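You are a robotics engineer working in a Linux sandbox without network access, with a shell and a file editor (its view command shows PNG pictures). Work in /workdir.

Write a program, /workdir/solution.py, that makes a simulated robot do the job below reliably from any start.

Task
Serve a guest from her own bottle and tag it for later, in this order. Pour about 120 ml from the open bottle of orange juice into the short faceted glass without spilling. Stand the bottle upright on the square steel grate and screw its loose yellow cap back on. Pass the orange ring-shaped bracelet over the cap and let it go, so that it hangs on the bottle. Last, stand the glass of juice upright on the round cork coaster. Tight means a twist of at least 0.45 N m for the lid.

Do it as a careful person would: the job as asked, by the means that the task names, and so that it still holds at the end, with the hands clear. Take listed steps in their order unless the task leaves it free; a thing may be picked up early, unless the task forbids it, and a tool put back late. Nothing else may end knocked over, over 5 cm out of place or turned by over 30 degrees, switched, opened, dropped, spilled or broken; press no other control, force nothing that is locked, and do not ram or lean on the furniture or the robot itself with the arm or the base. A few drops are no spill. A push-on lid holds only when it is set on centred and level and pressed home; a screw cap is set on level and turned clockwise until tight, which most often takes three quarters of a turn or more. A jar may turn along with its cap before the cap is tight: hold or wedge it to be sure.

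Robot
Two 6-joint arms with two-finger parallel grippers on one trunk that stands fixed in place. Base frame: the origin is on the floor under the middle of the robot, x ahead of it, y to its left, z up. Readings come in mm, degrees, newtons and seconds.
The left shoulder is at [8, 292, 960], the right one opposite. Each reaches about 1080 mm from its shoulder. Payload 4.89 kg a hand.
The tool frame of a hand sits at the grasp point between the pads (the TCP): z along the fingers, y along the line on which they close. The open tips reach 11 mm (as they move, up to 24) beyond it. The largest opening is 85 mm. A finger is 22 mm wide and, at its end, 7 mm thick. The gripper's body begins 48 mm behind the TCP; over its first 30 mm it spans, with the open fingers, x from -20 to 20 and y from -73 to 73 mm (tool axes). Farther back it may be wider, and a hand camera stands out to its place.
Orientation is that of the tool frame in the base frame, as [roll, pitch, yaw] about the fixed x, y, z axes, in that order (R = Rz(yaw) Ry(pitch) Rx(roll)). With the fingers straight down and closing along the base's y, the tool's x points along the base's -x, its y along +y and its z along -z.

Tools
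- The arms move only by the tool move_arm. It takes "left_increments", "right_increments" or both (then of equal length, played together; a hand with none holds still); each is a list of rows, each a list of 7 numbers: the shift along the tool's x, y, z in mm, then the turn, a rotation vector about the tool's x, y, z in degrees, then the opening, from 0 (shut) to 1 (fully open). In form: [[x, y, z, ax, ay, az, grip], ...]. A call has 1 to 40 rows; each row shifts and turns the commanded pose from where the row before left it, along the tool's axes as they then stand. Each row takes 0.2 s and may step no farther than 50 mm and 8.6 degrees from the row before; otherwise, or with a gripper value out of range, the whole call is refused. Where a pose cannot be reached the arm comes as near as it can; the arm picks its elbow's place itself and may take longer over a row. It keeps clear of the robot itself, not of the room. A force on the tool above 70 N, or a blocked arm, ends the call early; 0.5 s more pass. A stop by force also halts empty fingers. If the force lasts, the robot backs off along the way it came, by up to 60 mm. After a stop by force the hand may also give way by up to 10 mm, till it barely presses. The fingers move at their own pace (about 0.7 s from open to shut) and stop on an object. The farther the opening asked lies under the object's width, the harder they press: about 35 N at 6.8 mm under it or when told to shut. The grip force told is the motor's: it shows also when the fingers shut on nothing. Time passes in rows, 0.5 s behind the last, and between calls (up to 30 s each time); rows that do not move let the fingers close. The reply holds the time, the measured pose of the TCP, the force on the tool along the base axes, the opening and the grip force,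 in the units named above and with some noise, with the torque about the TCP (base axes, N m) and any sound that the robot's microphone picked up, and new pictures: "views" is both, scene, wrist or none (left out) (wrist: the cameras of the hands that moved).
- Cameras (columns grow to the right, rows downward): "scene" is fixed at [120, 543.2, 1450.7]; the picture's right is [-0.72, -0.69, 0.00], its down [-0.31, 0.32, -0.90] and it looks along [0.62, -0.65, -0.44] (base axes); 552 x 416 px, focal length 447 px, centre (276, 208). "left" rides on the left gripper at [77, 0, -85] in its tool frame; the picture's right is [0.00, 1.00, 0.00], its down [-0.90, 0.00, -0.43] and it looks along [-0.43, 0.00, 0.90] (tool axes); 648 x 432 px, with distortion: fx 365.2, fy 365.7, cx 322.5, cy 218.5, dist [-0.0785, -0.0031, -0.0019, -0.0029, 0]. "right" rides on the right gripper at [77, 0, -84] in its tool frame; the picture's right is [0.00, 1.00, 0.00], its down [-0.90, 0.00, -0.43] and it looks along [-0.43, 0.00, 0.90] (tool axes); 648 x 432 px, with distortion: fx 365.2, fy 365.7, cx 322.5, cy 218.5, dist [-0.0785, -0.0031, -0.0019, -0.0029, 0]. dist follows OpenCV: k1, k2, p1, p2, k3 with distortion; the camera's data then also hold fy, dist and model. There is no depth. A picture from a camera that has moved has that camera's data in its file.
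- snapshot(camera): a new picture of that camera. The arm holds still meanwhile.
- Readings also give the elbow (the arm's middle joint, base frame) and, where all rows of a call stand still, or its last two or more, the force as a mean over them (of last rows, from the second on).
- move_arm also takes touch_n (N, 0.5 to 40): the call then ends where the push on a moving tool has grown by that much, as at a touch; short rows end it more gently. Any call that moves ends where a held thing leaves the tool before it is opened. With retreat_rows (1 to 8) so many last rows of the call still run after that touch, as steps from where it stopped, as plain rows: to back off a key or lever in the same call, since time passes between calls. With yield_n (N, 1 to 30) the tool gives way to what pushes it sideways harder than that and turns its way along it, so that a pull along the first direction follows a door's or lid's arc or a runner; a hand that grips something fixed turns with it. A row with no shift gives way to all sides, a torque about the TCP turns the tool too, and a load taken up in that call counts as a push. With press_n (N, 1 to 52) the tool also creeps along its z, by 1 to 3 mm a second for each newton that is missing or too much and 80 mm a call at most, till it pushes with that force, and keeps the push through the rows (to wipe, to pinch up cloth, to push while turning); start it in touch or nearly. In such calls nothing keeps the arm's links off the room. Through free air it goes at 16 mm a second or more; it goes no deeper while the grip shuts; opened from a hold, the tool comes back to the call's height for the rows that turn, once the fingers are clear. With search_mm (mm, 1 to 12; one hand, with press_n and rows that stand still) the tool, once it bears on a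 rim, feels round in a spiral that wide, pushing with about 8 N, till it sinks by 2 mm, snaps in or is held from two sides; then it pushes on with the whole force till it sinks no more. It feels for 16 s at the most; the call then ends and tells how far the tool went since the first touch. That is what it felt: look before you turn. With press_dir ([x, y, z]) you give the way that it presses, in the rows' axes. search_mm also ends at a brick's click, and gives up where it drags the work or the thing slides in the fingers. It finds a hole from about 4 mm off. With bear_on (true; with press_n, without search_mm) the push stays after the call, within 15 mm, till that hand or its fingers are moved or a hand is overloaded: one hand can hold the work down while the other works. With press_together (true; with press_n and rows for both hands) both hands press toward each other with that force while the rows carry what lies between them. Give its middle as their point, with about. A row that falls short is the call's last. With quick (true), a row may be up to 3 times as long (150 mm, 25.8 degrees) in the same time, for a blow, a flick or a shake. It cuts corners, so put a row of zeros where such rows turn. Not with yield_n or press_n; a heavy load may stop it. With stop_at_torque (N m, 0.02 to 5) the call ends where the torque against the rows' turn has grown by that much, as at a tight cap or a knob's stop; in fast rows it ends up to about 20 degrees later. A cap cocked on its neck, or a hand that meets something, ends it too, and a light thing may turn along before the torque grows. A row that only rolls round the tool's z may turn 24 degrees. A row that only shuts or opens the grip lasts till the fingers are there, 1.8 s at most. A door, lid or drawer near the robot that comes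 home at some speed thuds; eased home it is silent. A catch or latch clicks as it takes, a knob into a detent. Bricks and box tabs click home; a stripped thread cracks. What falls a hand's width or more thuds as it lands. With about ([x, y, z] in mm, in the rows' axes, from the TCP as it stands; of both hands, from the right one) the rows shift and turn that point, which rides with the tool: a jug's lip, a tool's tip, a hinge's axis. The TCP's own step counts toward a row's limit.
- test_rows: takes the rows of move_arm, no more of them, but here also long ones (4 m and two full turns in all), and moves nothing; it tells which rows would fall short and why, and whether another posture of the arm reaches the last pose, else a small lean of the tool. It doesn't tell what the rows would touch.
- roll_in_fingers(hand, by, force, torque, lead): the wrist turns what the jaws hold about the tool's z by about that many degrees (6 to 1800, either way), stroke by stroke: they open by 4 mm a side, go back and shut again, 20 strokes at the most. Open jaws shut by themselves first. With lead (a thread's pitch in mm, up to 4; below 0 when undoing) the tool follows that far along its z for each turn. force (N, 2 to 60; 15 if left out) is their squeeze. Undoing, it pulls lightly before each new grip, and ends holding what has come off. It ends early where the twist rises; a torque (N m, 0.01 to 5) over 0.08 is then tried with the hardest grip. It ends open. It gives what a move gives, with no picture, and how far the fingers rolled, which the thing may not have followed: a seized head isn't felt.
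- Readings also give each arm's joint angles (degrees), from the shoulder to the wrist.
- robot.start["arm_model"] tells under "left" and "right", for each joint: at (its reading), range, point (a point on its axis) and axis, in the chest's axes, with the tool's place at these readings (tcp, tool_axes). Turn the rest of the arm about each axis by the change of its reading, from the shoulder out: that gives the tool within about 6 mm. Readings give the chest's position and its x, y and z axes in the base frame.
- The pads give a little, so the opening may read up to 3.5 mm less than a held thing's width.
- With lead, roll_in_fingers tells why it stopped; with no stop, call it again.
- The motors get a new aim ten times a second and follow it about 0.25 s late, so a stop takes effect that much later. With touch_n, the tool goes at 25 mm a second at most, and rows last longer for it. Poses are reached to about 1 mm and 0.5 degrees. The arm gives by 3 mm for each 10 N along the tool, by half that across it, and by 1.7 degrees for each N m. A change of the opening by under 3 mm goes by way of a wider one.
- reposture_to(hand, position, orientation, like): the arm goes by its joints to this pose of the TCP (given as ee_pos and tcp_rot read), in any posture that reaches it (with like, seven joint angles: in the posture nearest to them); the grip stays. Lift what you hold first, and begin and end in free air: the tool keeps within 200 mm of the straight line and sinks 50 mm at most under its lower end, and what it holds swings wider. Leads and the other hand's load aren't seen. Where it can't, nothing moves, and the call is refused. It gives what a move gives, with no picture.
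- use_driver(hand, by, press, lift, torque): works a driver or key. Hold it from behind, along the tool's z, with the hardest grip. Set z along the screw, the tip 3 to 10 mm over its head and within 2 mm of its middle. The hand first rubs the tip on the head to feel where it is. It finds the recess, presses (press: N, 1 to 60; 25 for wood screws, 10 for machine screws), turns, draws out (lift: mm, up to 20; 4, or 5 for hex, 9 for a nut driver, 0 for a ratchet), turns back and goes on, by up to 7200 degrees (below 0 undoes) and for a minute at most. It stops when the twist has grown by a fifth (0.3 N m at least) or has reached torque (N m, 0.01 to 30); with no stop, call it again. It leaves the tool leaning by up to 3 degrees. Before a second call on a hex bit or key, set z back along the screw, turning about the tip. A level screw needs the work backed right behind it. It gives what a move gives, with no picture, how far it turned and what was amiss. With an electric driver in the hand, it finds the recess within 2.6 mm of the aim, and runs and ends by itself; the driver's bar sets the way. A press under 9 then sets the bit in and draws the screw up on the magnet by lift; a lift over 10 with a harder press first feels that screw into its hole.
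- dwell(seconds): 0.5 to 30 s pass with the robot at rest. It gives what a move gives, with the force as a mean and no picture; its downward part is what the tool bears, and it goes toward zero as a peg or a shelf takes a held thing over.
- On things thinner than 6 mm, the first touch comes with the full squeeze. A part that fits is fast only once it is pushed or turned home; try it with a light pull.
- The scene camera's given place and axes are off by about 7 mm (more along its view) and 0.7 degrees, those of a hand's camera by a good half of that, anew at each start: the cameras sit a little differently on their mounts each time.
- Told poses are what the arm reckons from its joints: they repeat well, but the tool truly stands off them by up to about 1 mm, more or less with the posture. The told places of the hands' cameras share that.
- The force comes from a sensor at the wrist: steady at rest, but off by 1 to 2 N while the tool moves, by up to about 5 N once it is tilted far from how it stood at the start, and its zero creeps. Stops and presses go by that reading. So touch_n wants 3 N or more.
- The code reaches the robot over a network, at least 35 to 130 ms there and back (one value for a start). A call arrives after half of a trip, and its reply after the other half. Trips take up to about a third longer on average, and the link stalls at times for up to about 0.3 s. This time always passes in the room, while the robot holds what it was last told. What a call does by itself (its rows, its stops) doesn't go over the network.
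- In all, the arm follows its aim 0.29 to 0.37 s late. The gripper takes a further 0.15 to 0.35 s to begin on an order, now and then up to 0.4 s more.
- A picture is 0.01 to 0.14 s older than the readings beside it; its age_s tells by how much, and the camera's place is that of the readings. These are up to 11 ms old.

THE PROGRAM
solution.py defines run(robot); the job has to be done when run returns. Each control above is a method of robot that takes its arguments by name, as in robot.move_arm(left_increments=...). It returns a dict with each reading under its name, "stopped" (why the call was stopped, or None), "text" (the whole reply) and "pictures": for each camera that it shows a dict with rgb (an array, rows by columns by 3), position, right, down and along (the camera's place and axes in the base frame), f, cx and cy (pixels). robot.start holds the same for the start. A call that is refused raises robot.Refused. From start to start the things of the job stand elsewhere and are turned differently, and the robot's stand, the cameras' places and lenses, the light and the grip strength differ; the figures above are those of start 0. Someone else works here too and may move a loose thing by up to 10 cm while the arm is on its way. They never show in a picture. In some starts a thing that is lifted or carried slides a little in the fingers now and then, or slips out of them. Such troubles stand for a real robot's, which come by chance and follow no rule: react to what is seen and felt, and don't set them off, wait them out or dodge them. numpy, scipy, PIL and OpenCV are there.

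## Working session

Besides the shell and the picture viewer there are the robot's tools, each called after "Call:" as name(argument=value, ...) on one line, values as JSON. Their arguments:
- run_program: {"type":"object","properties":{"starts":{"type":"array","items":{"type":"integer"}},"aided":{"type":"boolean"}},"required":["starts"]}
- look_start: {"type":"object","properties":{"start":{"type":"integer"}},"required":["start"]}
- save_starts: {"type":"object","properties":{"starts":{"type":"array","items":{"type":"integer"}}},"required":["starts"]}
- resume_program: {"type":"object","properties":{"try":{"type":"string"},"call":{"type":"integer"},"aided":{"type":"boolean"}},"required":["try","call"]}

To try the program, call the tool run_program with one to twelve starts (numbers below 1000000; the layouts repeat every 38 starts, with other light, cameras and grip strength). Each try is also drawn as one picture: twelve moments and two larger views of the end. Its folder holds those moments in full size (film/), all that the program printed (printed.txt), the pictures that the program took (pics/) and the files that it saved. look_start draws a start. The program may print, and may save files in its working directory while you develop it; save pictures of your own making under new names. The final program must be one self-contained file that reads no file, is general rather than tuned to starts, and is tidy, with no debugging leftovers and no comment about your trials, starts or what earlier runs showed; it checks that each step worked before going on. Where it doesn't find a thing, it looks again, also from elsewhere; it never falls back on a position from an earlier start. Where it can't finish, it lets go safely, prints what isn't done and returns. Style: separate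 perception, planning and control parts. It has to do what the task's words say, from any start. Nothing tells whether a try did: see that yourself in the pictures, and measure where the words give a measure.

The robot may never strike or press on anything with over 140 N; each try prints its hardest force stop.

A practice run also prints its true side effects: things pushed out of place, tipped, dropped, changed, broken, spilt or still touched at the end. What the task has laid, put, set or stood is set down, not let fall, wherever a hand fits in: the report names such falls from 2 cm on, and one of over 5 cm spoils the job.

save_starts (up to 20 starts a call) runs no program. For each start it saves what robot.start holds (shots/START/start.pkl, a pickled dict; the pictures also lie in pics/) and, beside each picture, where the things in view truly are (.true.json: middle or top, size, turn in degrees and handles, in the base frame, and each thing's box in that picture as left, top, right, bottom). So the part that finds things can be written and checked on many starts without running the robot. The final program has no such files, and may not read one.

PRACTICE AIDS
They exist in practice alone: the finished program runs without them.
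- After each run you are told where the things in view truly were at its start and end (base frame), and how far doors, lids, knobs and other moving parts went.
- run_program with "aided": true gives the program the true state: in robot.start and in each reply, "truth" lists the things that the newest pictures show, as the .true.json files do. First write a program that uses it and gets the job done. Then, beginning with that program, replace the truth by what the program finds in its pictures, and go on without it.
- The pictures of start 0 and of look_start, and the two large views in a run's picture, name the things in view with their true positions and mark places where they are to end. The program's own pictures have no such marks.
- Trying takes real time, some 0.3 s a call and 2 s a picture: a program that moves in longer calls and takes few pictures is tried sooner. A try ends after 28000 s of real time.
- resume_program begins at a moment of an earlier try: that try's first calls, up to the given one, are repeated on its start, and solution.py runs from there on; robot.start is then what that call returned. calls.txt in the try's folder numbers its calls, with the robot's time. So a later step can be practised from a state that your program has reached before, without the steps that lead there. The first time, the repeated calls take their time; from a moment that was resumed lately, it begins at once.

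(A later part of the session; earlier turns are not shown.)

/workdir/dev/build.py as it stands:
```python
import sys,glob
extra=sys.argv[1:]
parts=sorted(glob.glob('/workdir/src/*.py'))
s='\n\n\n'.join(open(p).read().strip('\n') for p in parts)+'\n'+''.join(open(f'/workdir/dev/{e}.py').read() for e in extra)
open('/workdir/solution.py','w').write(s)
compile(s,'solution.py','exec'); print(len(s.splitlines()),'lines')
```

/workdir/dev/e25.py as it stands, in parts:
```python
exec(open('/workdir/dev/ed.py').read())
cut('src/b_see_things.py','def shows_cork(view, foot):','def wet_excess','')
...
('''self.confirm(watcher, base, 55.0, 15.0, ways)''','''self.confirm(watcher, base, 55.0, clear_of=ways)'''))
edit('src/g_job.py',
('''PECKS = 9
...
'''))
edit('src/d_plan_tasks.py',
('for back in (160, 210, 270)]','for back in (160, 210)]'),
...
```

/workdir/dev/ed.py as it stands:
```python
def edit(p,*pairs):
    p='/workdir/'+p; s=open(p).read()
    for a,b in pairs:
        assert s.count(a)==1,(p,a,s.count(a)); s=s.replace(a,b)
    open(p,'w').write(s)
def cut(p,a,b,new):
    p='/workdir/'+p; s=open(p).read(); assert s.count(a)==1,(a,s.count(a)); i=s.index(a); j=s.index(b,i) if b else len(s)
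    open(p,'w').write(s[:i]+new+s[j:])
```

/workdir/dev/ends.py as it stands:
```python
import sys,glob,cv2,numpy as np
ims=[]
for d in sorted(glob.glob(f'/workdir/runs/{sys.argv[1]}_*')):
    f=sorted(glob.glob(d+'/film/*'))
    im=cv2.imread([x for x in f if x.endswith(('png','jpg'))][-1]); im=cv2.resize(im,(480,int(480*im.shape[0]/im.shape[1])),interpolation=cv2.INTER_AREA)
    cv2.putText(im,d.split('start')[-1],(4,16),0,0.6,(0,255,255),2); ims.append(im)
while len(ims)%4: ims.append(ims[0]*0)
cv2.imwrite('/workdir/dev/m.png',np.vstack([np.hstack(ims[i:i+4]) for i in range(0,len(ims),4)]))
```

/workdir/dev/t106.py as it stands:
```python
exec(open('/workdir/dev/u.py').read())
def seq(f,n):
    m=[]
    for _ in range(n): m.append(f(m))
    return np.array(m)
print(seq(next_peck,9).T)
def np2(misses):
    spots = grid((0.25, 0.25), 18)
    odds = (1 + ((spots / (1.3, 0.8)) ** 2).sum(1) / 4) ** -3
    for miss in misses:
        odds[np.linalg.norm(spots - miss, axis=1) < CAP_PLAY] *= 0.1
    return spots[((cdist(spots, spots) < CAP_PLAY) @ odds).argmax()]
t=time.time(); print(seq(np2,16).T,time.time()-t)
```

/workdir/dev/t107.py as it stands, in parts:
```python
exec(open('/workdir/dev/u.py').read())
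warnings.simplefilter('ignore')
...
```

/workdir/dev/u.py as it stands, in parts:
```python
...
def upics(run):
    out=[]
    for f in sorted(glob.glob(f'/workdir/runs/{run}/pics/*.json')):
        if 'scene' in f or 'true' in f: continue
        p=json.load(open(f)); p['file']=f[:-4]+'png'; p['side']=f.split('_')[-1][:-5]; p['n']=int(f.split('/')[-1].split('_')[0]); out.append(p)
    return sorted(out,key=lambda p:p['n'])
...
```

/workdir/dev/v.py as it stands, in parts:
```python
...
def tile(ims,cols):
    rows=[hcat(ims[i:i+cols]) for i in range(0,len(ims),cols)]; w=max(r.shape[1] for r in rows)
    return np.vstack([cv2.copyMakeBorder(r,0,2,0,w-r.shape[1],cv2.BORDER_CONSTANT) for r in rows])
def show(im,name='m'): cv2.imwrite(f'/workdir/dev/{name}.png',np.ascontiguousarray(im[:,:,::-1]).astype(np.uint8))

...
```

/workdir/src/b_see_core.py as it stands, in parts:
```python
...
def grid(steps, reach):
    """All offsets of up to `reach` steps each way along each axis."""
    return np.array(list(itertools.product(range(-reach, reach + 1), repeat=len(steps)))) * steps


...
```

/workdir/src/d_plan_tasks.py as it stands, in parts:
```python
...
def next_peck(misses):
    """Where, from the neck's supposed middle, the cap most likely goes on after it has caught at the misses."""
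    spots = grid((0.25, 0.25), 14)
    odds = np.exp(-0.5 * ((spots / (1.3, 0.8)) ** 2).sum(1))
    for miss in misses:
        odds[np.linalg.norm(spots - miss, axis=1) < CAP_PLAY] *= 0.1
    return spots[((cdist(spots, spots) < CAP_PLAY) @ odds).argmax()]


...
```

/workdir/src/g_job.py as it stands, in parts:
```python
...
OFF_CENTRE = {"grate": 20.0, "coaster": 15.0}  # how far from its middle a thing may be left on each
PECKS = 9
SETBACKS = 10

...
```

View /workdir/dev/m.png

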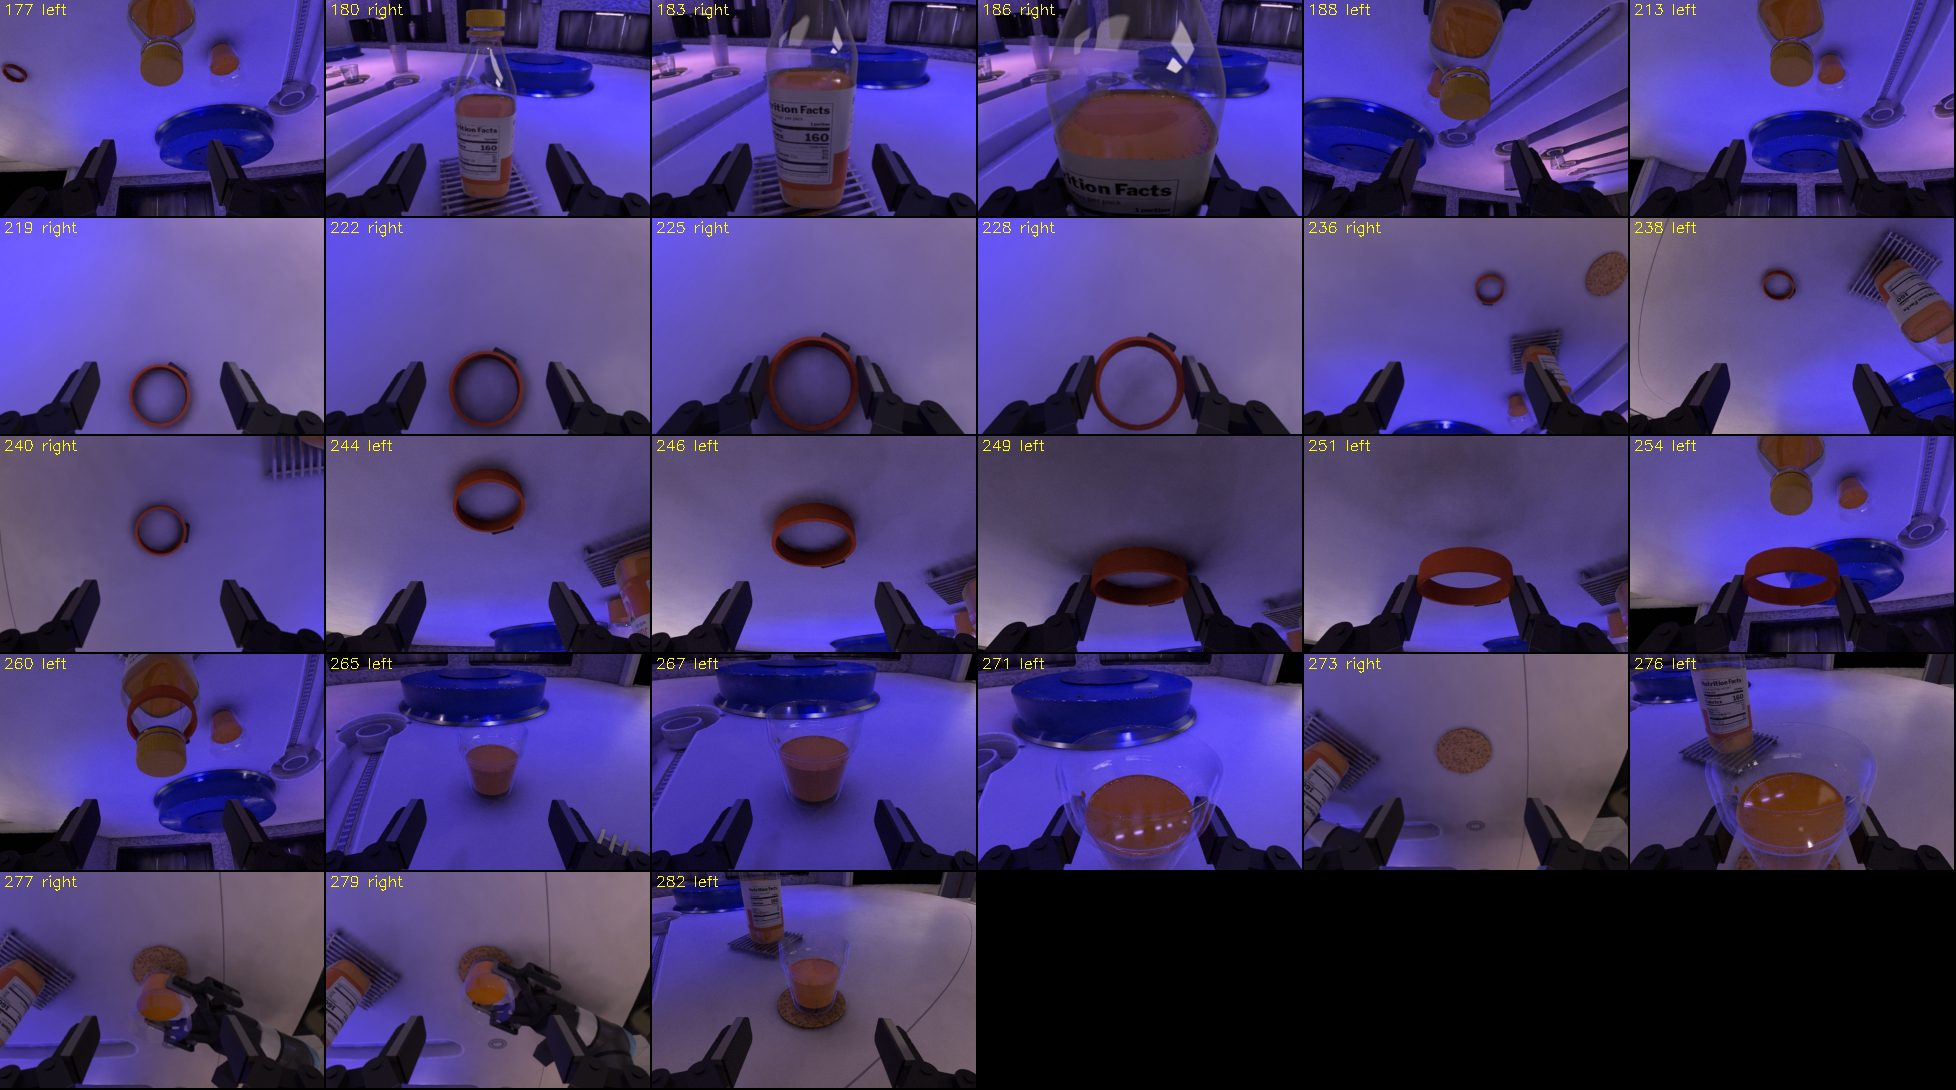

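```bash
cd /workdir; cat > dev/e26.py <<'E'
exec(open('/workdir/dev/ed.py').read())
edit('src/d_plan_tasks.py',
('''    spots = grid((0.25, 0.25), 14)
    odds = np.exp(-0.5 * ((spots / (1.3, 0.8)) ** 2).sum(1))
''','''    spots = grid((0.25, 0.25), 18)
    odds = (1 + ((spots / (2.6, 1.6)) ** 2).sum(1)) ** -3
'''))
edit('src/g_job.py',('PECKS = 9\n','PECKS = 14                          # how often the cap is tried on the neck before it is taken anew\n'))
E
python dev/e26.py; cat src/c_plan_core.py src/e_control.py
```

```text
# ======================================================================================
# Planning
# ======================================================================================

# The shoulders are level with the counter, which curves round to the left one: a wider outward
# swing than this would bring a shoulder's housing against its edge.
OUTWARD_SWING = {"left": -20.0, "right": -45.0}


class ArmModel:
    """Closed-form kinematics of one arm, read off the robot's own description of it.

    The wrist has two postures.  Plain, it reaches farthest with the fingers pointing down;
    flipped, it stays above a level tool, which is how things are taken from the side.
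    """

    def __init__(self, start, side):
        model, used = start["arm_model"][side], [0, 1, 3, 4, 5, 6]
        chest = np.array(start["chest position"], float)
        points = np.array(model["point"])[used] + chest
        axes = unit(np.array(model["axis"])[used])
        tcp, tool = np.array(model["tcp"]) + chest, np.array(model["tool_axes"]).T
        normal = axes[1]
        self.limits = np.array(model["range"])[used]
        self.middle = self.limits.mean(1)
        self.limits[0, 0] = OUTWARD_SWING[side]
        self.base = points[0]
        self.hand_length = (tcp - points[4]) @ tool[:, 2]
        wrist = tcp - self.hand_length * tool[:, 2]
        self.offsets = (np.vstack([points[1:4], wrist]) - self.base) @ normal
        self.wrist_link = (wrist - points[4]) @ axes[4]
        upper, fore = (v - (v @ normal) * normal for v in np.diff(points[1:4], axis=0))
        self.upper, self.fore = np.linalg.norm(upper), np.linalg.norm(fore)
        self.handed = np.sign(np.cross(normal, UP) @ (wrist - self.base))
        self.plain = np.sign(np.cross(normal, tool[:, 2]) @ axes[4])
        self.senses = np.sign([axes[0] @ UP, 1, axes[2] @ normal, axes[3] @ normal, 1, axes[5] @ tool[:, 2]])
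        self.zero = np.array(model["at"])[used] - self._angles(normal, upper, fore, axes[4], tool)

    def _angles(self, normal, upper, fore, wrist_axis, tool):
        def angle(a, b, axis):
            return np.degrees(np.arctan2(dot(np.cross(a, b), axis), dot(a, b)))

        x, z = tool[..., 0], tool[..., 2]
        return self.senses * np.stack([
            bearing(normal), angle(UP, upper, normal), angle(upper, fore, normal),
            angle(fore, wrist_axis, normal), angle(normal, z, wrist_axis), angle(wrist_axis, x, z)], -1)

    def solve(self, poses, flipped):
        """Joint angles (NaN where out of reach) and the corners of the arm from shoulder to wrist."""
        z = poses[..., :3, 2]
        wrist = poses[..., :3, 3] - self.hand_length * z
        out = wrist - self.base
        with np.errstate(invalid="ignore"):
            radius = np.hypot(out[..., 0], out[..., 1])
            swing = np.degrees(np.arccos(self.offsets[3] / np.where(radius > 170, radius, np.nan)))
            normal = direction(bearing(out) + self.handed * swing)
            wrist_axis = unit(np.cross(normal, z)) * self.plain * (-1 if flipped else 1)
            span = out - self.wrist_link * wrist_axis - self.offsets[3] * normal
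            length = np.linalg.norm(span, axis=-1, keepdims=True)
            along = (self.upper ** 2 - self.fore ** 2 + length ** 2) / (2 * length)
            rise = np.sqrt(self.upper ** 2 - along ** 2)
            upper = (along * span - self.handed * rise * np.cross(normal, span)) / length
            joints = self.zero + self._angles(normal, upper, span - upper, wrist_axis, poses[..., :3, :3])
            joints = self.middle + wrap(joints - self.middle)
        planar = [0 * upper, upper, upper, span, span]
        corners = [self.base + v + self.offsets[i] * normal for v, i in zip(planar, (0, 0, 1, 2, 3))]
        return joints, np.stack(corners + [wrist], -2)

    def swung(self, pose, degrees):
        """Poses of the tool with only the shoulder's first joint turned by so much."""
        return shift(self.base) @ spin(UP, self.senses[0] * degrees) @ shift(-self.base) @ pose


def _link_balls():
    """Balls along the arm: the weights of its corners for each, and the radii."""
    rows, radii = [], []
    for link, first, count, radius in ((0, 0.25, 5, 58.0), (2, 0, 8, 46.0), (3, 0, 3, 52.0), (4, 0.5, 2, 52.0)):
        for t in np.linspace(first, 1, count):
            rows.append((1 - t) * np.eye(6)[link] + t * np.eye(6)[link + 1])
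            radii.append(radius)
    return np.array(rows), np.array(radii)


LINK_WEIGHTS, LINK_RADII = _link_balls()
UPPER_ARM_BALLS = 5
LONG_LINK_BALLS = 11                # those of the upper arm and forearm, which the hand may hit


def hand_balls(opening):
    """Balls (x, y, z, radius) that fill the gripper and its camera, in the tool frame."""
    tip, half = tip_reach(opening), opening / 2
    pairs = [(7, half + 4, tip - 4, 4), (-7, half + 4, tip - 4, 4), (0, half + 8, tip - 22, 11),
             (0, half + 14, tip - 42, 15), (0, half / 2 + 33, -58, 19), (0, 20, -68, 20),
             (-46, 8, -92, 9), (-46, 8, -108, 9)]
    singles = [(0, 0, -105, 38), (0, 0, -135, 39), (0, 0, -170, 41), (0, 0, -205, 42),
               (55, 0, -108, 11), (83, 0, -96, 22)]
    return np.array(pairs + [(x, -y, z, r) for x, y, z, r in pairs] + singles, float)


def load_balls(name):
    """Points on the outside of a thing, as balls of no size, in its own frame."""
    outline = {"bottle": ((36, 0), (41, 12), (41, 85), (41, 160), (29, 190), (20, 212), (18, 232)),
               "glass": ((30, 0), (42, 60), (42, 90))}.get(name, ((RADIUS[name], 0),))
    around = direction(np.arange(0.0, 360.0, 45.0))
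    points = np.vstack([radius * around + height * UP for radius, height in outline])
    return np.column_stack([points, np.zeros(len(points))])


def moved_balls(pose, balls):
    return np.column_stack([transform(pose, balls[:, :3]), balls[:, 3]])


def cylinders_of(name, place):
    """Upright cylinders (x, y, top, radius) that together enclose a standing thing."""
    if name == "bottle":
        parts = [(0, 0, 172, RADIUS[name]), (0, 0, 196, 34), (0, 0, HEIGHT[name], 23)]
    elif name == "grate":
        parts = [(x, y, HEIGHT[name], 21) for x in (-50, 50) for y in (-50, 50)] + [(0, 0, HEIGHT[name], 70)]
    else:
        parts = [(0, 0, HEIGHT[name], RADIUS[name])]
    return moved_balls(frame(*place), np.array(parts, float))


# A thing in a hand: its name and the tool's pose in the thing's frame.
Load = namedtuple("Load", "name tool")
# All that decides how much room an arm takes, apart from the pose of its tool.
Stance = namedtuple("Stance", "side flipped opening load")


class Room:
    """Tells what arm poses cost: infinite where out of reach or in something's way."""

    POST = (0.0, 0.0, 3000.0, 70.0)  # the robot's own column, as a cylinder

    def __init__(self, models, places, floor=TABLE, balls=np.zeros((0, 4))):
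        self.models, self.places, self.floor, self.balls = models, dict(places), floor, balls

    def without(self, *names):
        return Room(self.models, {n: p for n, p in self.places.items() if n not in names}, self.floor, self.balls)

    def having(self, name, place):
        return Room(self.models, {**self.places, name: place}, self.floor, self.balls)

    def beside(self, stance, poses):
        """This room with an arm standing in all of the poses."""
        _, centres, radii = self._body(stance, np.reshape(poses, (-1, 4, 4)))
        balls = np.column_stack([centres.reshape(-1, 3), np.tile(radii, len(centres))])
        return Room(self.models, self.places, self.floor, np.vstack([self.balls, balls[np.isfinite(balls[:, 0])]]))

    def _body(self, stance, poses):
        joints, corners = self.models[stance.side].solve(poses, stance.flipped)
        balls = hand_balls(stance.opening)
        if stance.load:
            balls = np.vstack([balls, moved_balls(np.linalg.inv(stance.load.tool), load_balls(stance.load.name))])
        centres = np.concatenate([LINK_WEIGHTS @ corners, transform(poses, balls[:, :3])], -2)
        return joints, centres, np.concatenate([LINK_RADII, balls[:, 3]])

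    def _strain(self, side, joints):
        limits = self.models[side].limits
        spare = np.minimum(joints - limits[:, 0], limits[:, 1] - joints).min(-1)
        elbow, wrist = joints[..., 2], np.abs(np.sin(np.radians(joints[..., 4])))
        cost = np.maximum(0, 1 - elbow / 40) ** 2 * 4 + np.maximum(0, 1 - wrist / 0.7) ** 2 * 3
        cost += np.maximum(0, 1 - (limits[5, 1] - np.abs(joints[..., 5])) / 16) ** 2 * 2
        return np.where((spare > 3) & (elbow > 9) & (elbow < 152) & (wrist > 0.25), cost, np.inf)

    def in_reach(self, stance, poses):
        return np.isfinite(self._strain(stance.side, self.models[stance.side].solve(poses, stance.flipped)[0]))

    def _crowding(self, centres, radii):
        cylinders = np.vstack([self.POST, *itertools.starmap(cylinders_of, self.places.items())])
        flat = centres.reshape(-1, 3)
        aside = cdist(flat[:, :2], cylinders[:, :2]) - cylinders[:, 3]
        above = flat[:, 2:] - cylinders[:, 2]
        apart = np.hypot(np.maximum(aside, 0), np.maximum(above, 0)) + np.minimum(np.maximum(aside, above), 0)
        things = (apart.min(1).reshape(len(centres), -1) - radii).min(1)
        table = (centres[..., 2] - radii - self.floor + np.where(radii > 5, -4.0, 1.0))[:, UPPER_ARM_BALLS:]
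        links, hand = centres[:, :LONG_LINK_BALLS], centres[:, len(LINK_RADII):]
        own = np.linalg.norm(links[:, :, None] - hand[:, None], axis=-1)
        own = (own - radii[:LONG_LINK_BALLS, None] - radii[len(LINK_RADII):]).min((1, 2))
        robot = own + 10
        if len(self.balls):
            apart = (cdist(flat, self.balls[:, :3]) - self.balls[:, 3]).min(1)
            robot = np.minimum(robot, (apart.reshape(len(centres), -1) - radii).min(1))
        cost = np.maximum(0, 1 - things / 35) ** 2 * 2 + np.maximum(0, 1 - robot / 70) ** 2 * 2
        return np.where((things > 6) & (table.min(1) > 0) & (robot > 20), cost, np.inf)

    def cost(self, stance, ways):
        """The cost of each way (N x K poses): that of its worst pose."""
        joints, centres, radii = self._body(stance, ways)
        cost = self._strain(stance.side, joints)
        cost[(np.abs(np.diff(joints, axis=1)) > 170).any((1, 2))] = np.inf
        open_ways = np.flatnonzero(np.isfinite(cost).all(1))
        for batch in np.array_split(open_ways, 1 + len(open_ways) * ways.shape[1] // 200):
            if len(batch):
                cost[batch] += self._crowding(np.concatenate(centres[batch]), radii).reshape(len(batch), -1)
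        return cost.max(1)

    def leg(self, stance, a, b, swing):
        """Closely spaced poses from a to b, rolling the long way round if the wrist needs it.

        The tool goes straight, or with `swing` the wrist goes on an arc round the shoulder.
        """
        model = self.models[stance.side]

        def poses(twist):
            turn = np.linalg.norm(turn_between(a, b)) + abs(twist)
            count = 2 + int(max(np.linalg.norm(b[:3, 3] - a[:3, 3]) / 20, turn / (4 if swing else 6)))
            path = between(a, b, np.linspace(0, 1, count), twist)
            if swing:
                wrists = (path[:, :3, 3] - model.hand_length * path[:, :3, 2] - model.base) * [1, 1, 0]
                radii, angles = (np.linspace(*ends[[0, -1]], count)
                                 for ends in (np.linalg.norm(wrists, axis=1), bearing(wrists)))
                path[:, :3, 3] += radii[:, None] * direction(angles) - wrists
            return path

        direct = poses(0.0)
        roll = model.solve(direct, stance.flipped)[0][:, 5]
        jump = np.nansum(np.diff(roll) - wrap(np.diff(roll)))
        if abs(jump) > 180 and not (stance.load and stance.load.name in VESSELS):
            return poses(jump * model.senses[5])
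        return direct

    def _risk(self, load, path):
        """What it costs to carry a thing high up, or over the glass."""
        feet = transform(path, np.linalg.inv(load.tool)[None, :3, 3])[:, 0]
        risk = np.sum(feet[:, 2] - TABLE) / (600 if load.name in VESSELS else 3000)
        if "glass" in self.places:
            risk += 0.3 * np.sum(np.linalg.norm((feet - self.places["glass"].foot)[:, :2], axis=1) < 90)
        return risk

    def route(self, stance, start, goal):
        """A free path of closely spaced poses from start to goal, or None."""
        base = self.models[stance.side].base

        def aside(pose, lift, pull):
            return shift(lift * UP - pull * unit((pose[:3, 3] - base) * [1, 1, 0])) @ pose

        def detours():
            yield []
            for lift, pull in sorted(itertools.product((0, 50, 110, 180, 260, 330), (0, 90, 180, 280)), key=sum)[1:]:
                top = min(start[2, 3], goal[2, 3]) + lift
                yield [aside(pose, max(0, top - pose[2, 3]), pull) for pose in (start, goal)]
            chance = np.random.default_rng(0)
            for tried in range(160):
                middle = shift(chance.normal(0, 130, 3) * [1, 1, 0]) @ between(start, goal, [chance.random()])[0]
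                lifts = chance.uniform(0, (200, 300, 200)) * (tried >= 20)
                corners = [aside(pose, up, chance.uniform(0, 120)) for pose, up in zip((start, middle, goal), lifts)]
                yield corners if tried >= 20 else [middle]

        ends = self.cost(stance, np.array([[start], [goal]]))
        if not np.isfinite(ends[1]):
            return None
        best, best_cost = None, np.inf
        for tried, (corners, swing) in enumerate(itertools.product(detours(), (False, True))):
            corners = [start] + corners + [goal]
            path = np.concatenate([self.leg(stance, a, b, swing)[1:] for a, b in zip(corners, corners[1:])])
            cost = 0.02 * len(path) + (self._risk(stance.load, path) if stance.load else 0.0)
            if cost + ends[1] < best_cost:
                away = np.linalg.norm(path[:, :3, 3] - start[:3, 3], axis=1) > (0 if np.isfinite(ends[0]) else 30)
                away[-1] = True
                cost += self.cost(stance, path[None, away.argmax():])[0]
                if cost < best_cost:
                    best, best_cost = path, cost
            if best is not None and tried >= 87:
                break
        return best
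# ======================================================================================
# Control
# ======================================================================================

# The most that one row moves (mm, degrees), and whether moves start and end softly.
Pace = namedtuple("Pace", "shift turn soft")
BRISK = Pace(44.0, 8.0, False)
STEADY = Pace(24.0, 5.0, True)
GENTLE = Pace(12.0, 3.0, True)
PROBE = Pace(5.0, 2.0, False)
CREEP = Pace(1.6, 1.0, False)
ROWS_PER_CALL = 40
ATTEMPTS = 5


class Arms:
    """Moves the two arms along given poses and keeps their latest readings."""

    def __init__(self, robot):
        self.robot, self.readings = robot, robot.start
        self.models = {side: ArmModel(robot.start, side) for side in SIDES}
        self.command = {side: FULL_OPENING for side in SIDES}
        self.load = {side: None for side in SIDES}

    def _call(self, control, **arguments):
        try:
            self.readings = getattr(self.robot, control)(**arguments)
        except self.robot.Refused as refusal:
            raise Trouble(f"{control} was refused: {refusal}") from refusal
        return self.readings["stopped"]

    def pose(self, side):
        pose = shift(self.readings[side + "_ee_pos"])
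        pose[:3, :3] = Rotation.from_euler("xyz", self.readings[side + "_tcp_rot"], degrees=True).as_matrix()
        return pose

    def width(self, side):
        return self.readings[side + "_grip_width"]

    def force(self, side):
        return np.array(self.readings.get(side + "_mean force", self.readings[side + "_ft_force"]))

    def twist(self, side, point):
        """The torque on the tool about the upright through a point, in N m."""
        lever = (self.pose(side)[:3, 3] - point) / 1000
        return self.readings[side + "_torque"][2] + np.cross(lever, self.force(side))[2]

    def is_shut(self, side):
        return self.command[side] == 0

    def is_mobile(self, side):
        """Whether a hand is free to move: it is not shut on a thing that stands."""
        return bool(self.load[side]) or not self.is_shut(side)

    def swing(self, side):
        return self.readings[side + "_joint angles"][0]

    def roll(self, side):
        return self.readings[side + "_joint angles"][6]

    def stance(self, side):
        flipped = self.readings[side + "_joint angles"][5] < 0
        return Stance(side, flipped, self.width(side), self.load[side])

    def wait(self, seconds):
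        self._call("dwell", seconds=seconds)

    def picture(self, side):
        return self.robot.snapshot(camera=side)["pictures"][side]

    def send(self, side, poses, **options):
        """One call that steps through the poses; tells why it stopped early, if it did."""
        rows, now = [], self.pose(side)
        for pose in poses:
            step = now[:3, :3].T @ (pose[:3, 3] - now[:3, 3])
            rows.append([*step.tolist(), *turn_between(now, pose).tolist(), self.command[side] / FULL_OPENING])
            now = pose
        return self._call("move_arm", **{side + "_increments": rows}, **options)

    def follow(self, side, path, pace, **options):
        """Goes along a path of poses at a pace; tells why it stopped early, if it did."""
        path = [self.pose(side), *path]
        spans = [max(np.linalg.norm(b[:3, 3] - a[:3, 3]) / pace.shift,
                     np.linalg.norm(turn_between(a, b)) / pace.turn, 1e-6) for a, b in zip(path, path[1:])]
        clock = np.concatenate([[0.0], np.cumsum(spans)])
        calls = math.ceil(clock[-1] / (ROWS_PER_CALL - 5))
        count = math.ceil(clock[-1] / calls) + (4 if pace.soft else 0)
        row = np.arange(count) + 0.5
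        speed = np.minimum(1, np.minimum(row, count - row) / 4) if pace.soft else np.ones(count)
        for call in range(calls):
            marks = np.interp((call + np.cumsum(speed) / speed.sum()) * clock[-1] / calls, clock, range(len(path)))
            legs = np.minimum(marks.astype(int), len(path) - 2)
            poses = [between(path[i], path[i + 1], [mark - i])[0] for i, mark in zip(legs, marks)]
            stopped = self.send(side, poses, **options)
            if stopped:
                return stopped
            self._make_good(side, poses[-1], 3.0)
        return None

    def _make_good(self, side, goal, tolerance):
        """Takes up what is left between the tool and its goal."""
        now = self.pose(side)
        off, turned = np.linalg.norm(goal[:3, 3] - now[:3, 3]), np.linalg.norm(turn_between(now, goal))
        if off > 20 or turned > 6:
            raise Trouble(f"the {side} arm fell short by {off:.0f} mm and {turned:.0f} degrees")
        if off > tolerance or turned > tolerance * 0.6:
            self.send(side, between(now, goal, (0.5, 1.0)))

    @staticmethod
    def _mishap(side, stopped):
        return (Trouble if "left the tool" in stopped else Bump)(f"the {side} arm was {stopped}")

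    def move(self, side, path, pace, tolerance=3.0):
        """Goes along a path that should be free, to within the tolerance."""
        stopped = self.follow(side, path, pace)
        if stopped:
            raise self._mishap(side, stopped)
        self._make_good(side, path[-1], tolerance)

    def feel(self, side, goal, newtons, pace=CREEP):
        """Creeps toward the goal until the tool meets something; tells whether it did."""
        stopped = self.follow(side, [goal], pace, touch_n=newtons)
        if stopped and "as much as was asked" not in stopped:
            raise self._mishap(side, stopped)
        return stopped is not None

    def screw(self, side, point, degrees, until=None):
        """Turns clockwise about the upright through a point; tells whether the twist stopped it.

        With a twist to go on `until`, it presses down as well, to follow the thread.
        """
        tool, count = self.pose(side), math.ceil(degrees / 5.0)
        up, about = tool[:3, :3].T @ UP, tool[:3, :3].T @ (point - tool[:3, 3])
        row = [0.0, 0.0, 0.0, *(-up * degrees / count).tolist(), self.command[side] / FULL_OPENING]
        options = dict(press_n=8.0, press_dir=(-up).tolist(), stop_at_torque=until) if until else {}
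        return bool(self._call("move_arm", **{side + "_increments": [row] * count}, about=about.tolist(), **options))

    def grip(self, side, opening):
        self.command[side] = float(np.clip(opening, 0.0, FULL_OPENING))
        self.send(side, [self.pose(side)])
        return self.width(side)

    def reposture(self, side, pose, flipped):
        joints = self.models[side].solve(pose[None], flipped)[0][0].tolist()
        angles = Rotation.from_matrix(pose[:3, :3]).as_euler("xyz", degrees=True)
        for _ in range(ATTEMPTS):
            with contextlib.suppress(Trouble):
                self._call("reposture_to", hand=side, position=pose[:3, 3].tolist(), orientation=angles.tolist(),
                           like=joints[:2] + [0.0] + joints[2:])
            if self.stance(side).flipped == flipped:
                return
        raise Trouble(f"the {side} wrist did not change its posture")
```

```bash
cd /workdir; python dev/build.py && python dev/lint.py; cp solution.py dev/final_v5.py; python dev/t106.py
```

```text
2399 lines
unused ['__init__', 'run']
local unused grate_curves {'eye'}
undefined set()
[[ 0.    1.25 -1.25  0.    0.    2.25 -2.25  1.75 -1.75]
 [ 0.    0.    0.   -1.    1.   -0.25 -0.25  1.25  1.25]]
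[[ 0.    1.25 -1.25  0.    0.    2.25 -2.25  1.75 -1.75 -1.25  1.25  0.   -3.25  3.25 -0.75 -3.  ]
 [ 0.    0.    0.   -1.    1.   -0.25 -0.25  1.25  1.25 -1.5  -1.5   1.75  0.5   0.5   0.   -1.25]] 0.10554957389831543
```

Call:
run_program(starts=[2041,2042,2043,2044,2046,2048,2049,2050,2051,2052,2053,2054])

```text
start 2041: the program ran to its end; ended at 334 s after 215 calls; force stops 0; side effects: none; picture: runs/031_start2041/film.png
truly, at the start (base frame, mm): orange juice bottle middle [1016.0, -121.0, 1016.0], turned 79.0 degrees; faceted glass middle [896.0, 123.0, 945.0], turned -4.0 degrees; drip tray grate middle [593.0, 126.0, 907.0], turned 165.0 degrees; guest bracelet middle [536.0, -380.0, 907.0], turned 104.0 degrees; coaster middle [775.0, 290.0, 903.0], turned -177.0 degrees
truly, at the end (base frame, mm): orange juice bottle middle [597.0, 128.0, 1030.0], turned 130.0 degrees; faceted glass middle [775.0, 290.0, 951.0], turned 11.0 degrees; drip tray grate middle [593.0, 126.0, 907.0], turned 165.0 degrees; guest bracelet middle [597.0, 129.0, 1101.0], turned 163.0 degrees; coaster middle [776.0, 290.0, 903.0], turned -177.0 degrees; lid middle [597.0, 128.0, 1143.0], turned 23.0 degrees
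The glass holds about 113 ml.
The cap is tightened with 0.65 N m.

start 2042: the program ran to its end; ended at 370 s after 233 calls; force stops 0; side effects: none; picture: runs/031_start2042/film.png
truly, at the start (base frame, mm): orange juice bottle middle [994.0, -37.0, 1016.0], turned -112.0 degrees; faceted glass middle [859.0, 224.0, 945.0], turned 18.0 degrees; drip tray grate middle [653.0, 183.0, 907.0], turned 91.0 degrees; guest bracelet middle [475.0, -262.0, 907.0], turned -81.0 degrees; coaster middle [438.0, 272.0, 903.0], turned -104.0 degrees
truly, at the end (base frame, mm): orange juice bottle middle [646.0, 184.0, 1030.0], turned -117.0 degrees; faceted glass middle [440.0, 270.0, 951.0], turned 59.0 degrees; drip tray grate middle [653.0, 183.0, 907.0], turned 91.0 degrees; guest bracelet middle [644.0, 183.0, 1101.0], turned -64.0 degrees; coaster middle [440.0, 272.0, 903.0], turned -104.0 degrees; lid middle [646.0, 184.0, 1143.0], turned 24.0 degrees
truly, parts that move: lane six cup carrier slides from 0 (shut) to 607 (open) mm: 0 at the start, 0 to 0 on the way, 0 at the end
The glass holds about 120 ml.
The cap is tightened with 0.73 N m.

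start 2043: the program ran to its end; ended at 376 s after 231 calls; force stops 0; side effects: none; picture: runs/031_start2043/film.png
truly, at the start (base frame, mm): orange juice bottle middle [928.0, -68.0, 1016.0], turned -64.0 degrees; faceted glass middle [1078.0, 271.0, 945.0], turned 148.0 degrees; drip tray grate middle [879.0, 177.0, 907.0], turned -140.0 degrees; guest bracelet middle [1005.0, -305.0, 907.0], turned 23.0 degrees; coaster middle [621.0, 171.0, 903.0], turned -42.0 degrees
truly, at the end (base frame, mm): orange juice bottle middle [880.0, 174.0, 1030.0], turned 21.0 degrees; faceted glass middle [620.0, 171.0, 951.0], turned 133.0 degrees; drip tray grate middle [879.0, 177.0, 907.0], turned -140.0 degrees; guest bracelet middle [883.0, 175.0, 1100.0], turned 112.0 degrees; coaster middle [621.0, 171.0, 903.0], turned -42.0 degrees; lid middle [880.0, 174.0, 1143.0], turned 28.0 degrees
truly, parts that move: lane six cup carrier slides from 0 (shut) to 607 (open) mm: 0 at the start, 0 to 0 on the way, 0 at the end; lane five cup carrier slides from 0 (shut) to 567 (open) mm: 0 at the start, 0 to 0 on the way, 0 at the end
The glass holds about 118 ml.
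The cap is tightened with 0.70 N m.
Setback: the ring is not to be seen on the bottle.

start 2044: the program ran to its end; ended at 393 s after 251 calls; force stops 0; side effects: none; picture: runs/031_start2044/film.png
truly, at the start (base frame, mm): orange juice bottle middle [966.0, -384.0, 1016.0], turned 143.0 degrees; faceted glass middle [1021.0, 109.0, 945.0], turned 52.0 degrees; drip tray grate middle [730.0, -106.0, 907.0], turned -90.0 degrees; guest bracelet middle [566.0, -215.0, 907.0], turned 138.0 degrees; coaster middle [849.0, 223.0, 903.0], turned 59.0 degrees
truly, at the end (base frame, mm): orange juice bottle middle [728.0, -109.0, 1030.0], turned -154.0 degrees; faceted glass middle [847.0, 222.0, 951.0], turned 47.0 degrees; drip tray grate middle [730.0, -106.0, 907.0], turned -90.0 degrees; guest bracelet middle [730.0, -109.0, 1101.0], turned 173.0 degrees; coaster middle [849.0, 223.0, 903.0], turned 59.0 degrees; lid middle [728.0, -109.0, 1143.0], turned -54.0 degrees
The glass holds about 117 ml.
The cap is tightened with 0.63 N m.

start 2046: the program ran to its end; ended at 304 s after 206 calls; force stops 0; side effects: none; picture: runs/031_start2046/film.png
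truly, at the start (base frame, mm): orange juice bottle middle [987.0, -93.0, 1016.0], turned -75.0 degrees; faceted glass middle [917.0, 133.0, 945.0], turned -46.0 degrees; drip tray grate middle [647.0, -107.0, 907.0], turned 5.0 degrees; guest bracelet middle [936.0, -305.0, 907.0], turned 7.0 degrees; coaster middle [746.0, 237.0, 903.0], turned 8.0 degrees
truly, at the end (base frame, mm): orange juice bottle middle [644.0, -108.0, 1030.0], turned -58.0 degrees; faceted glass middle [747.0, 237.0, 951.0], turned -61.0 degrees; drip tray grate middle [647.0, -107.0, 907.0], turned 5.0 degrees; guest bracelet middle [645.0, -109.0, 1102.0], turned 76.0 degrees; coaster middle [746.0, 237.0, 903.0], turned 8.0 degrees; lid middle [644.0, -108.0, 1143.0], turned -129.0 degrees
The glass holds about 119 ml.
The cap is tightened with 0.64 N m.

start 2048: the program ran to its end; ended at 362 s after 229 calls; force stops 0; side effects: none; picture: runs/031_start2048/film.png
truly, at the start (base frame, mm): orange juice bottle middle [1053.0, -217.0, 1016.0], turned 7.0 degrees; faceted glass middle [835.0, 39.0, 945.0], turned 30.0 degrees; drip tray grate middle [680.0, -7.0, 907.0], turned -90.0 degrees; guest bracelet middle [873.0, -187.0, 907.0], turned 0.0 degrees; coaster middle [532.0, 150.0, 903.0], turned 26.0 degrees
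truly, at the end (base frame, mm): orange juice bottle middle [680.0, -5.0, 1030.0], turned 38.0 degrees; faceted glass middle [537.0, 149.0, 951.0], turned 60.0 degrees; drip tray grate middle [680.0, -7.0, 907.0], turned -90.0 degrees; guest bracelet middle [679.0, -9.0, 1102.0], turned -10.0 degrees; coaster middle [533.0, 150.0, 903.0], turned 26.0 degrees
Setback: the bottle sits badly in the fingers.
The glass holds about 119 ml.
The cap is tightened with 0.73 N m.

start 2049: the program ran to its end; ended at 328 s after 220 calls; force stops 0; side effects: none; picture: runs/031_start2049/film.png
truly, at the start (base frame, mm): orange juice bottle middle [812.0, -113.0, 1016.0], turned -79.0 degrees; faceted glass middle [921.0, 82.0, 945.0], turned -139.0 degrees; drip tray grate middle [617.0, 144.0, 907.0], turned -164.0 degrees; guest bracelet middle [787.0, -355.0, 907.0], turned 126.0 degrees; coaster middle [820.0, 336.0, 903.0], turned 115.0 degrees; lid middle [651.0, -50.0, 907.0], turned -90.0 degrees
truly, at the end (base frame, mm): orange juice bottle middle [613.0, 142.0, 1030.0], turned -48.0 degrees; faceted glass middle [817.0, 334.0, 951.0], turned -109.0 degrees; drip tray grate middle [617.0, 144.0, 907.0], turned -164.0 degrees; guest bracelet middle [612.0, 143.0, 1102.0], turned 177.0 degrees; coaster middle [820.0, 336.0, 903.0], turned 115.0 degrees; lid middle [613.0, 142.0, 1143.0], turned 22.0 degrees
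The glass holds about 121 ml.
The cap is tightened with 0.73 N m.

start 2050: the program ran to its end; ended at 340 s after 214 calls; force stops 0; side effects: none; picture: runs/031_start2050/film.png
truly, at the start (base frame, mm): orange juice bottle middle [947.0, -69.0, 1016.0], turned -41.0 degrees; faceted glass middle [829.0, 3.0, 945.0], turned -170.0 degrees; drip tray grate middle [676.0, 286.0, 907.0], turned 16.0 degrees; guest bracelet middle [606.0, -403.0, 907.0], turned 107.0 degrees; coaster middle [465.0, 391.0, 903.0], turned -65.0 degrees
truly, at the end (base frame, mm): orange juice bottle middle [676.0, 287.0, 1030.0], turned -43.0 degrees; faceted glass middle [467.0, 392.0, 951.0], turned -138.0 degrees; drip tray grate middle [676.0, 286.0, 907.0], turned 16.0 degrees; guest bracelet middle [676.0, 289.0, 1100.0], turned 164.0 degrees; coaster middle [465.0, 391.0, 903.0], turned -65.0 degrees; lid middle [676.0, 287.0, 1143.0], turned 38.0 degrees
The glass holds about 113 ml.
The cap is tightened with 0.74 N m.

start 2051: the program ran to its end; ended at 343 s after 217 calls; force stops 0; side effects: none; picture: runs/031_start2051/film.png
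truly, at the start (base frame, mm): orange juice bottle middle [890.0, -41.0, 1016.0], turned 148.0 degrees; faceted glass middle [1024.0, 94.0, 945.0], turned 79.0 degrees; drip tray grate middle [686.0, -11.0, 907.0], turned -86.0 degrees; guest bracelet middle [659.0, -299.0, 907.0], turned -94.0 degrees; coaster middle [903.0, 76.0, 903.0], turned -1.0 degrees
truly, at the end (base frame, mm): orange juice bottle middle [691.0, -6.0, 1030.0], turned 141.0 degrees; faceted glass middle [906.0, 75.0, 951.0], turned 84.0 degrees; drip tray grate middle [686.0, -11.0, 907.0], turned -86.0 degrees; guest bracelet middle [688.0, -6.0, 1100.0], turned -70.0 degrees; coaster middle [903.0, 76.0, 903.0], turned -1.0 degrees
The glass holds about 121 ml.
The cap is tightened with 0.62 N m.

start 2052: the program ran to its end; ended at 376 s after 237 calls; force stops 0; side effects: none; picture: runs/031_start2052/film.png
truly, at the start (base frame, mm): orange juice bottle middle [968.0, -76.0, 1016.0], turned -92.0 degrees; faceted glass middle [988.0, 198.0, 945.0], turned 94.0 degrees; drip tray grate middle [633.0, 40.0, 907.0], turned 83.0 degrees; guest bracelet middle [738.0, -346.0, 907.0], turned -23.0 degrees; coaster middle [839.0, 301.0, 903.0], turned -9.0 degrees
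truly, at the end (base frame, mm): orange juice bottle middle [637.0, 37.0, 1030.0], turned -49.0 degrees; faceted glass middle [841.0, 300.0, 951.0], turned 79.0 degrees; drip tray grate middle [633.0, 40.0, 907.0], turned 83.0 degrees; guest bracelet middle [635.0, 34.0, 1102.0], turned 1.0 degrees; coaster middle [839.0, 301.0, 903.0], turned -9.0 degrees; lid middle [637.0, 37.0, 1143.0], turned 23.0 degrees
The glass holds about 120 ml.
The cap is tightened with 0.69 N m.

start 2053: the program ran to its end; ended at 427 s after 257 calls; force stops 0; side effects: none; picture: runs/031_start2053/film.png
truly, at the start (base frame, mm): orange juice bottle middle [1062.0, -203.0, 1016.0], turned 101.0 degrees; faceted glass middle [1079.0, 174.0, 945.0], turned 65.0 degrees; drip tray grate middle [903.0, -29.0, 907.0], turned -121.0 degrees; guest bracelet middle [712.0, -306.0, 907.0], turned 109.0 degrees; coaster middle [884.0, 335.0, 903.0], turned 168.0 degrees
truly, at the end (base frame, mm): orange juice bottle middle [903.0, -28.0, 1030.0], turned 90.0 degrees; faceted glass middle [885.0, 334.0, 951.0], turned 85.0 degrees; drip tray grate middle [903.0, -29.0, 907.0], turned -121.0 degrees; guest bracelet middle [903.0, -26.0, 1101.0], turned 170.0 degrees; coaster middle [884.0, 335.0, 903.0], turned 168.0 degrees
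truly, parts that move: lane six cup carrier slides from 0 (shut) to 607 (open) mm: 0 at the start, 0 to 0 on the way, 0 at the end
The glass holds about 118 ml.
The cap is tightened with 0.62 N m.

start 2054: the program ran to its end; ended at 329 s after 207 calls; force stops 0; side effects: none; picture: runs/031_start2054/film.png
truly, at the start (base frame, mm): orange juice bottle middle [967.0, -343.0, 1016.0], turned -101.0 degrees; faceted glass middle [946.0, -96.0, 945.0], turned -14.0 degrees; drip tray grate middle [718.0, -157.0, 907.0], turned 162.0 degrees; guest bracelet middle [773.0, -438.0, 907.0], turned 159.0 degrees; coaster middle [632.0, 175.0, 903.0], turned -60.0 degrees
truly, at the end (base frame, mm): orange juice bottle middle [715.0, -158.0, 1030.0], turned -64.0 degrees; faceted glass middle [633.0, 176.0, 951.0], turned -18.0 degrees; drip tray grate middle [718.0, -157.0, 907.0], turned 162.0 degrees; guest bracelet middle [716.0, -159.0, 1100.0], turned 25.0 degrees; coaster middle [632.0, 175.0, 903.0], turned -60.0 degrees; lid middle [715.0, -158.0, 1143.0], turned -22.0 degrees
The glass holds about 120 ml.
The cap is tightened with 0.68 N m.
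```

```bash
cd /workdir; python dev/ends.py 031; cp dev/m.png dev/z.png; cat > dev/t108.py <<'E'
exec(open('/workdir/dev/u.py').read())
run,lo=sys.argv[1],int(sys.argv[2])
ims=[]
for p in upics(run)[-lo:]:
    im=cv2.imread(p['file'])[:,:,::-1].copy(); im=cv2.resize(im,(388,259),interpolation=cv2.INTER_AREA); cv2.putText(im,'%d %s'%(p['n'],p['side']),(3,14),0,0.5,(255,255,0)); ims.append(im)
show(tile(ims,5))
E
python dev/t108.py 031_start2043 15
```

```text
(no output)
```

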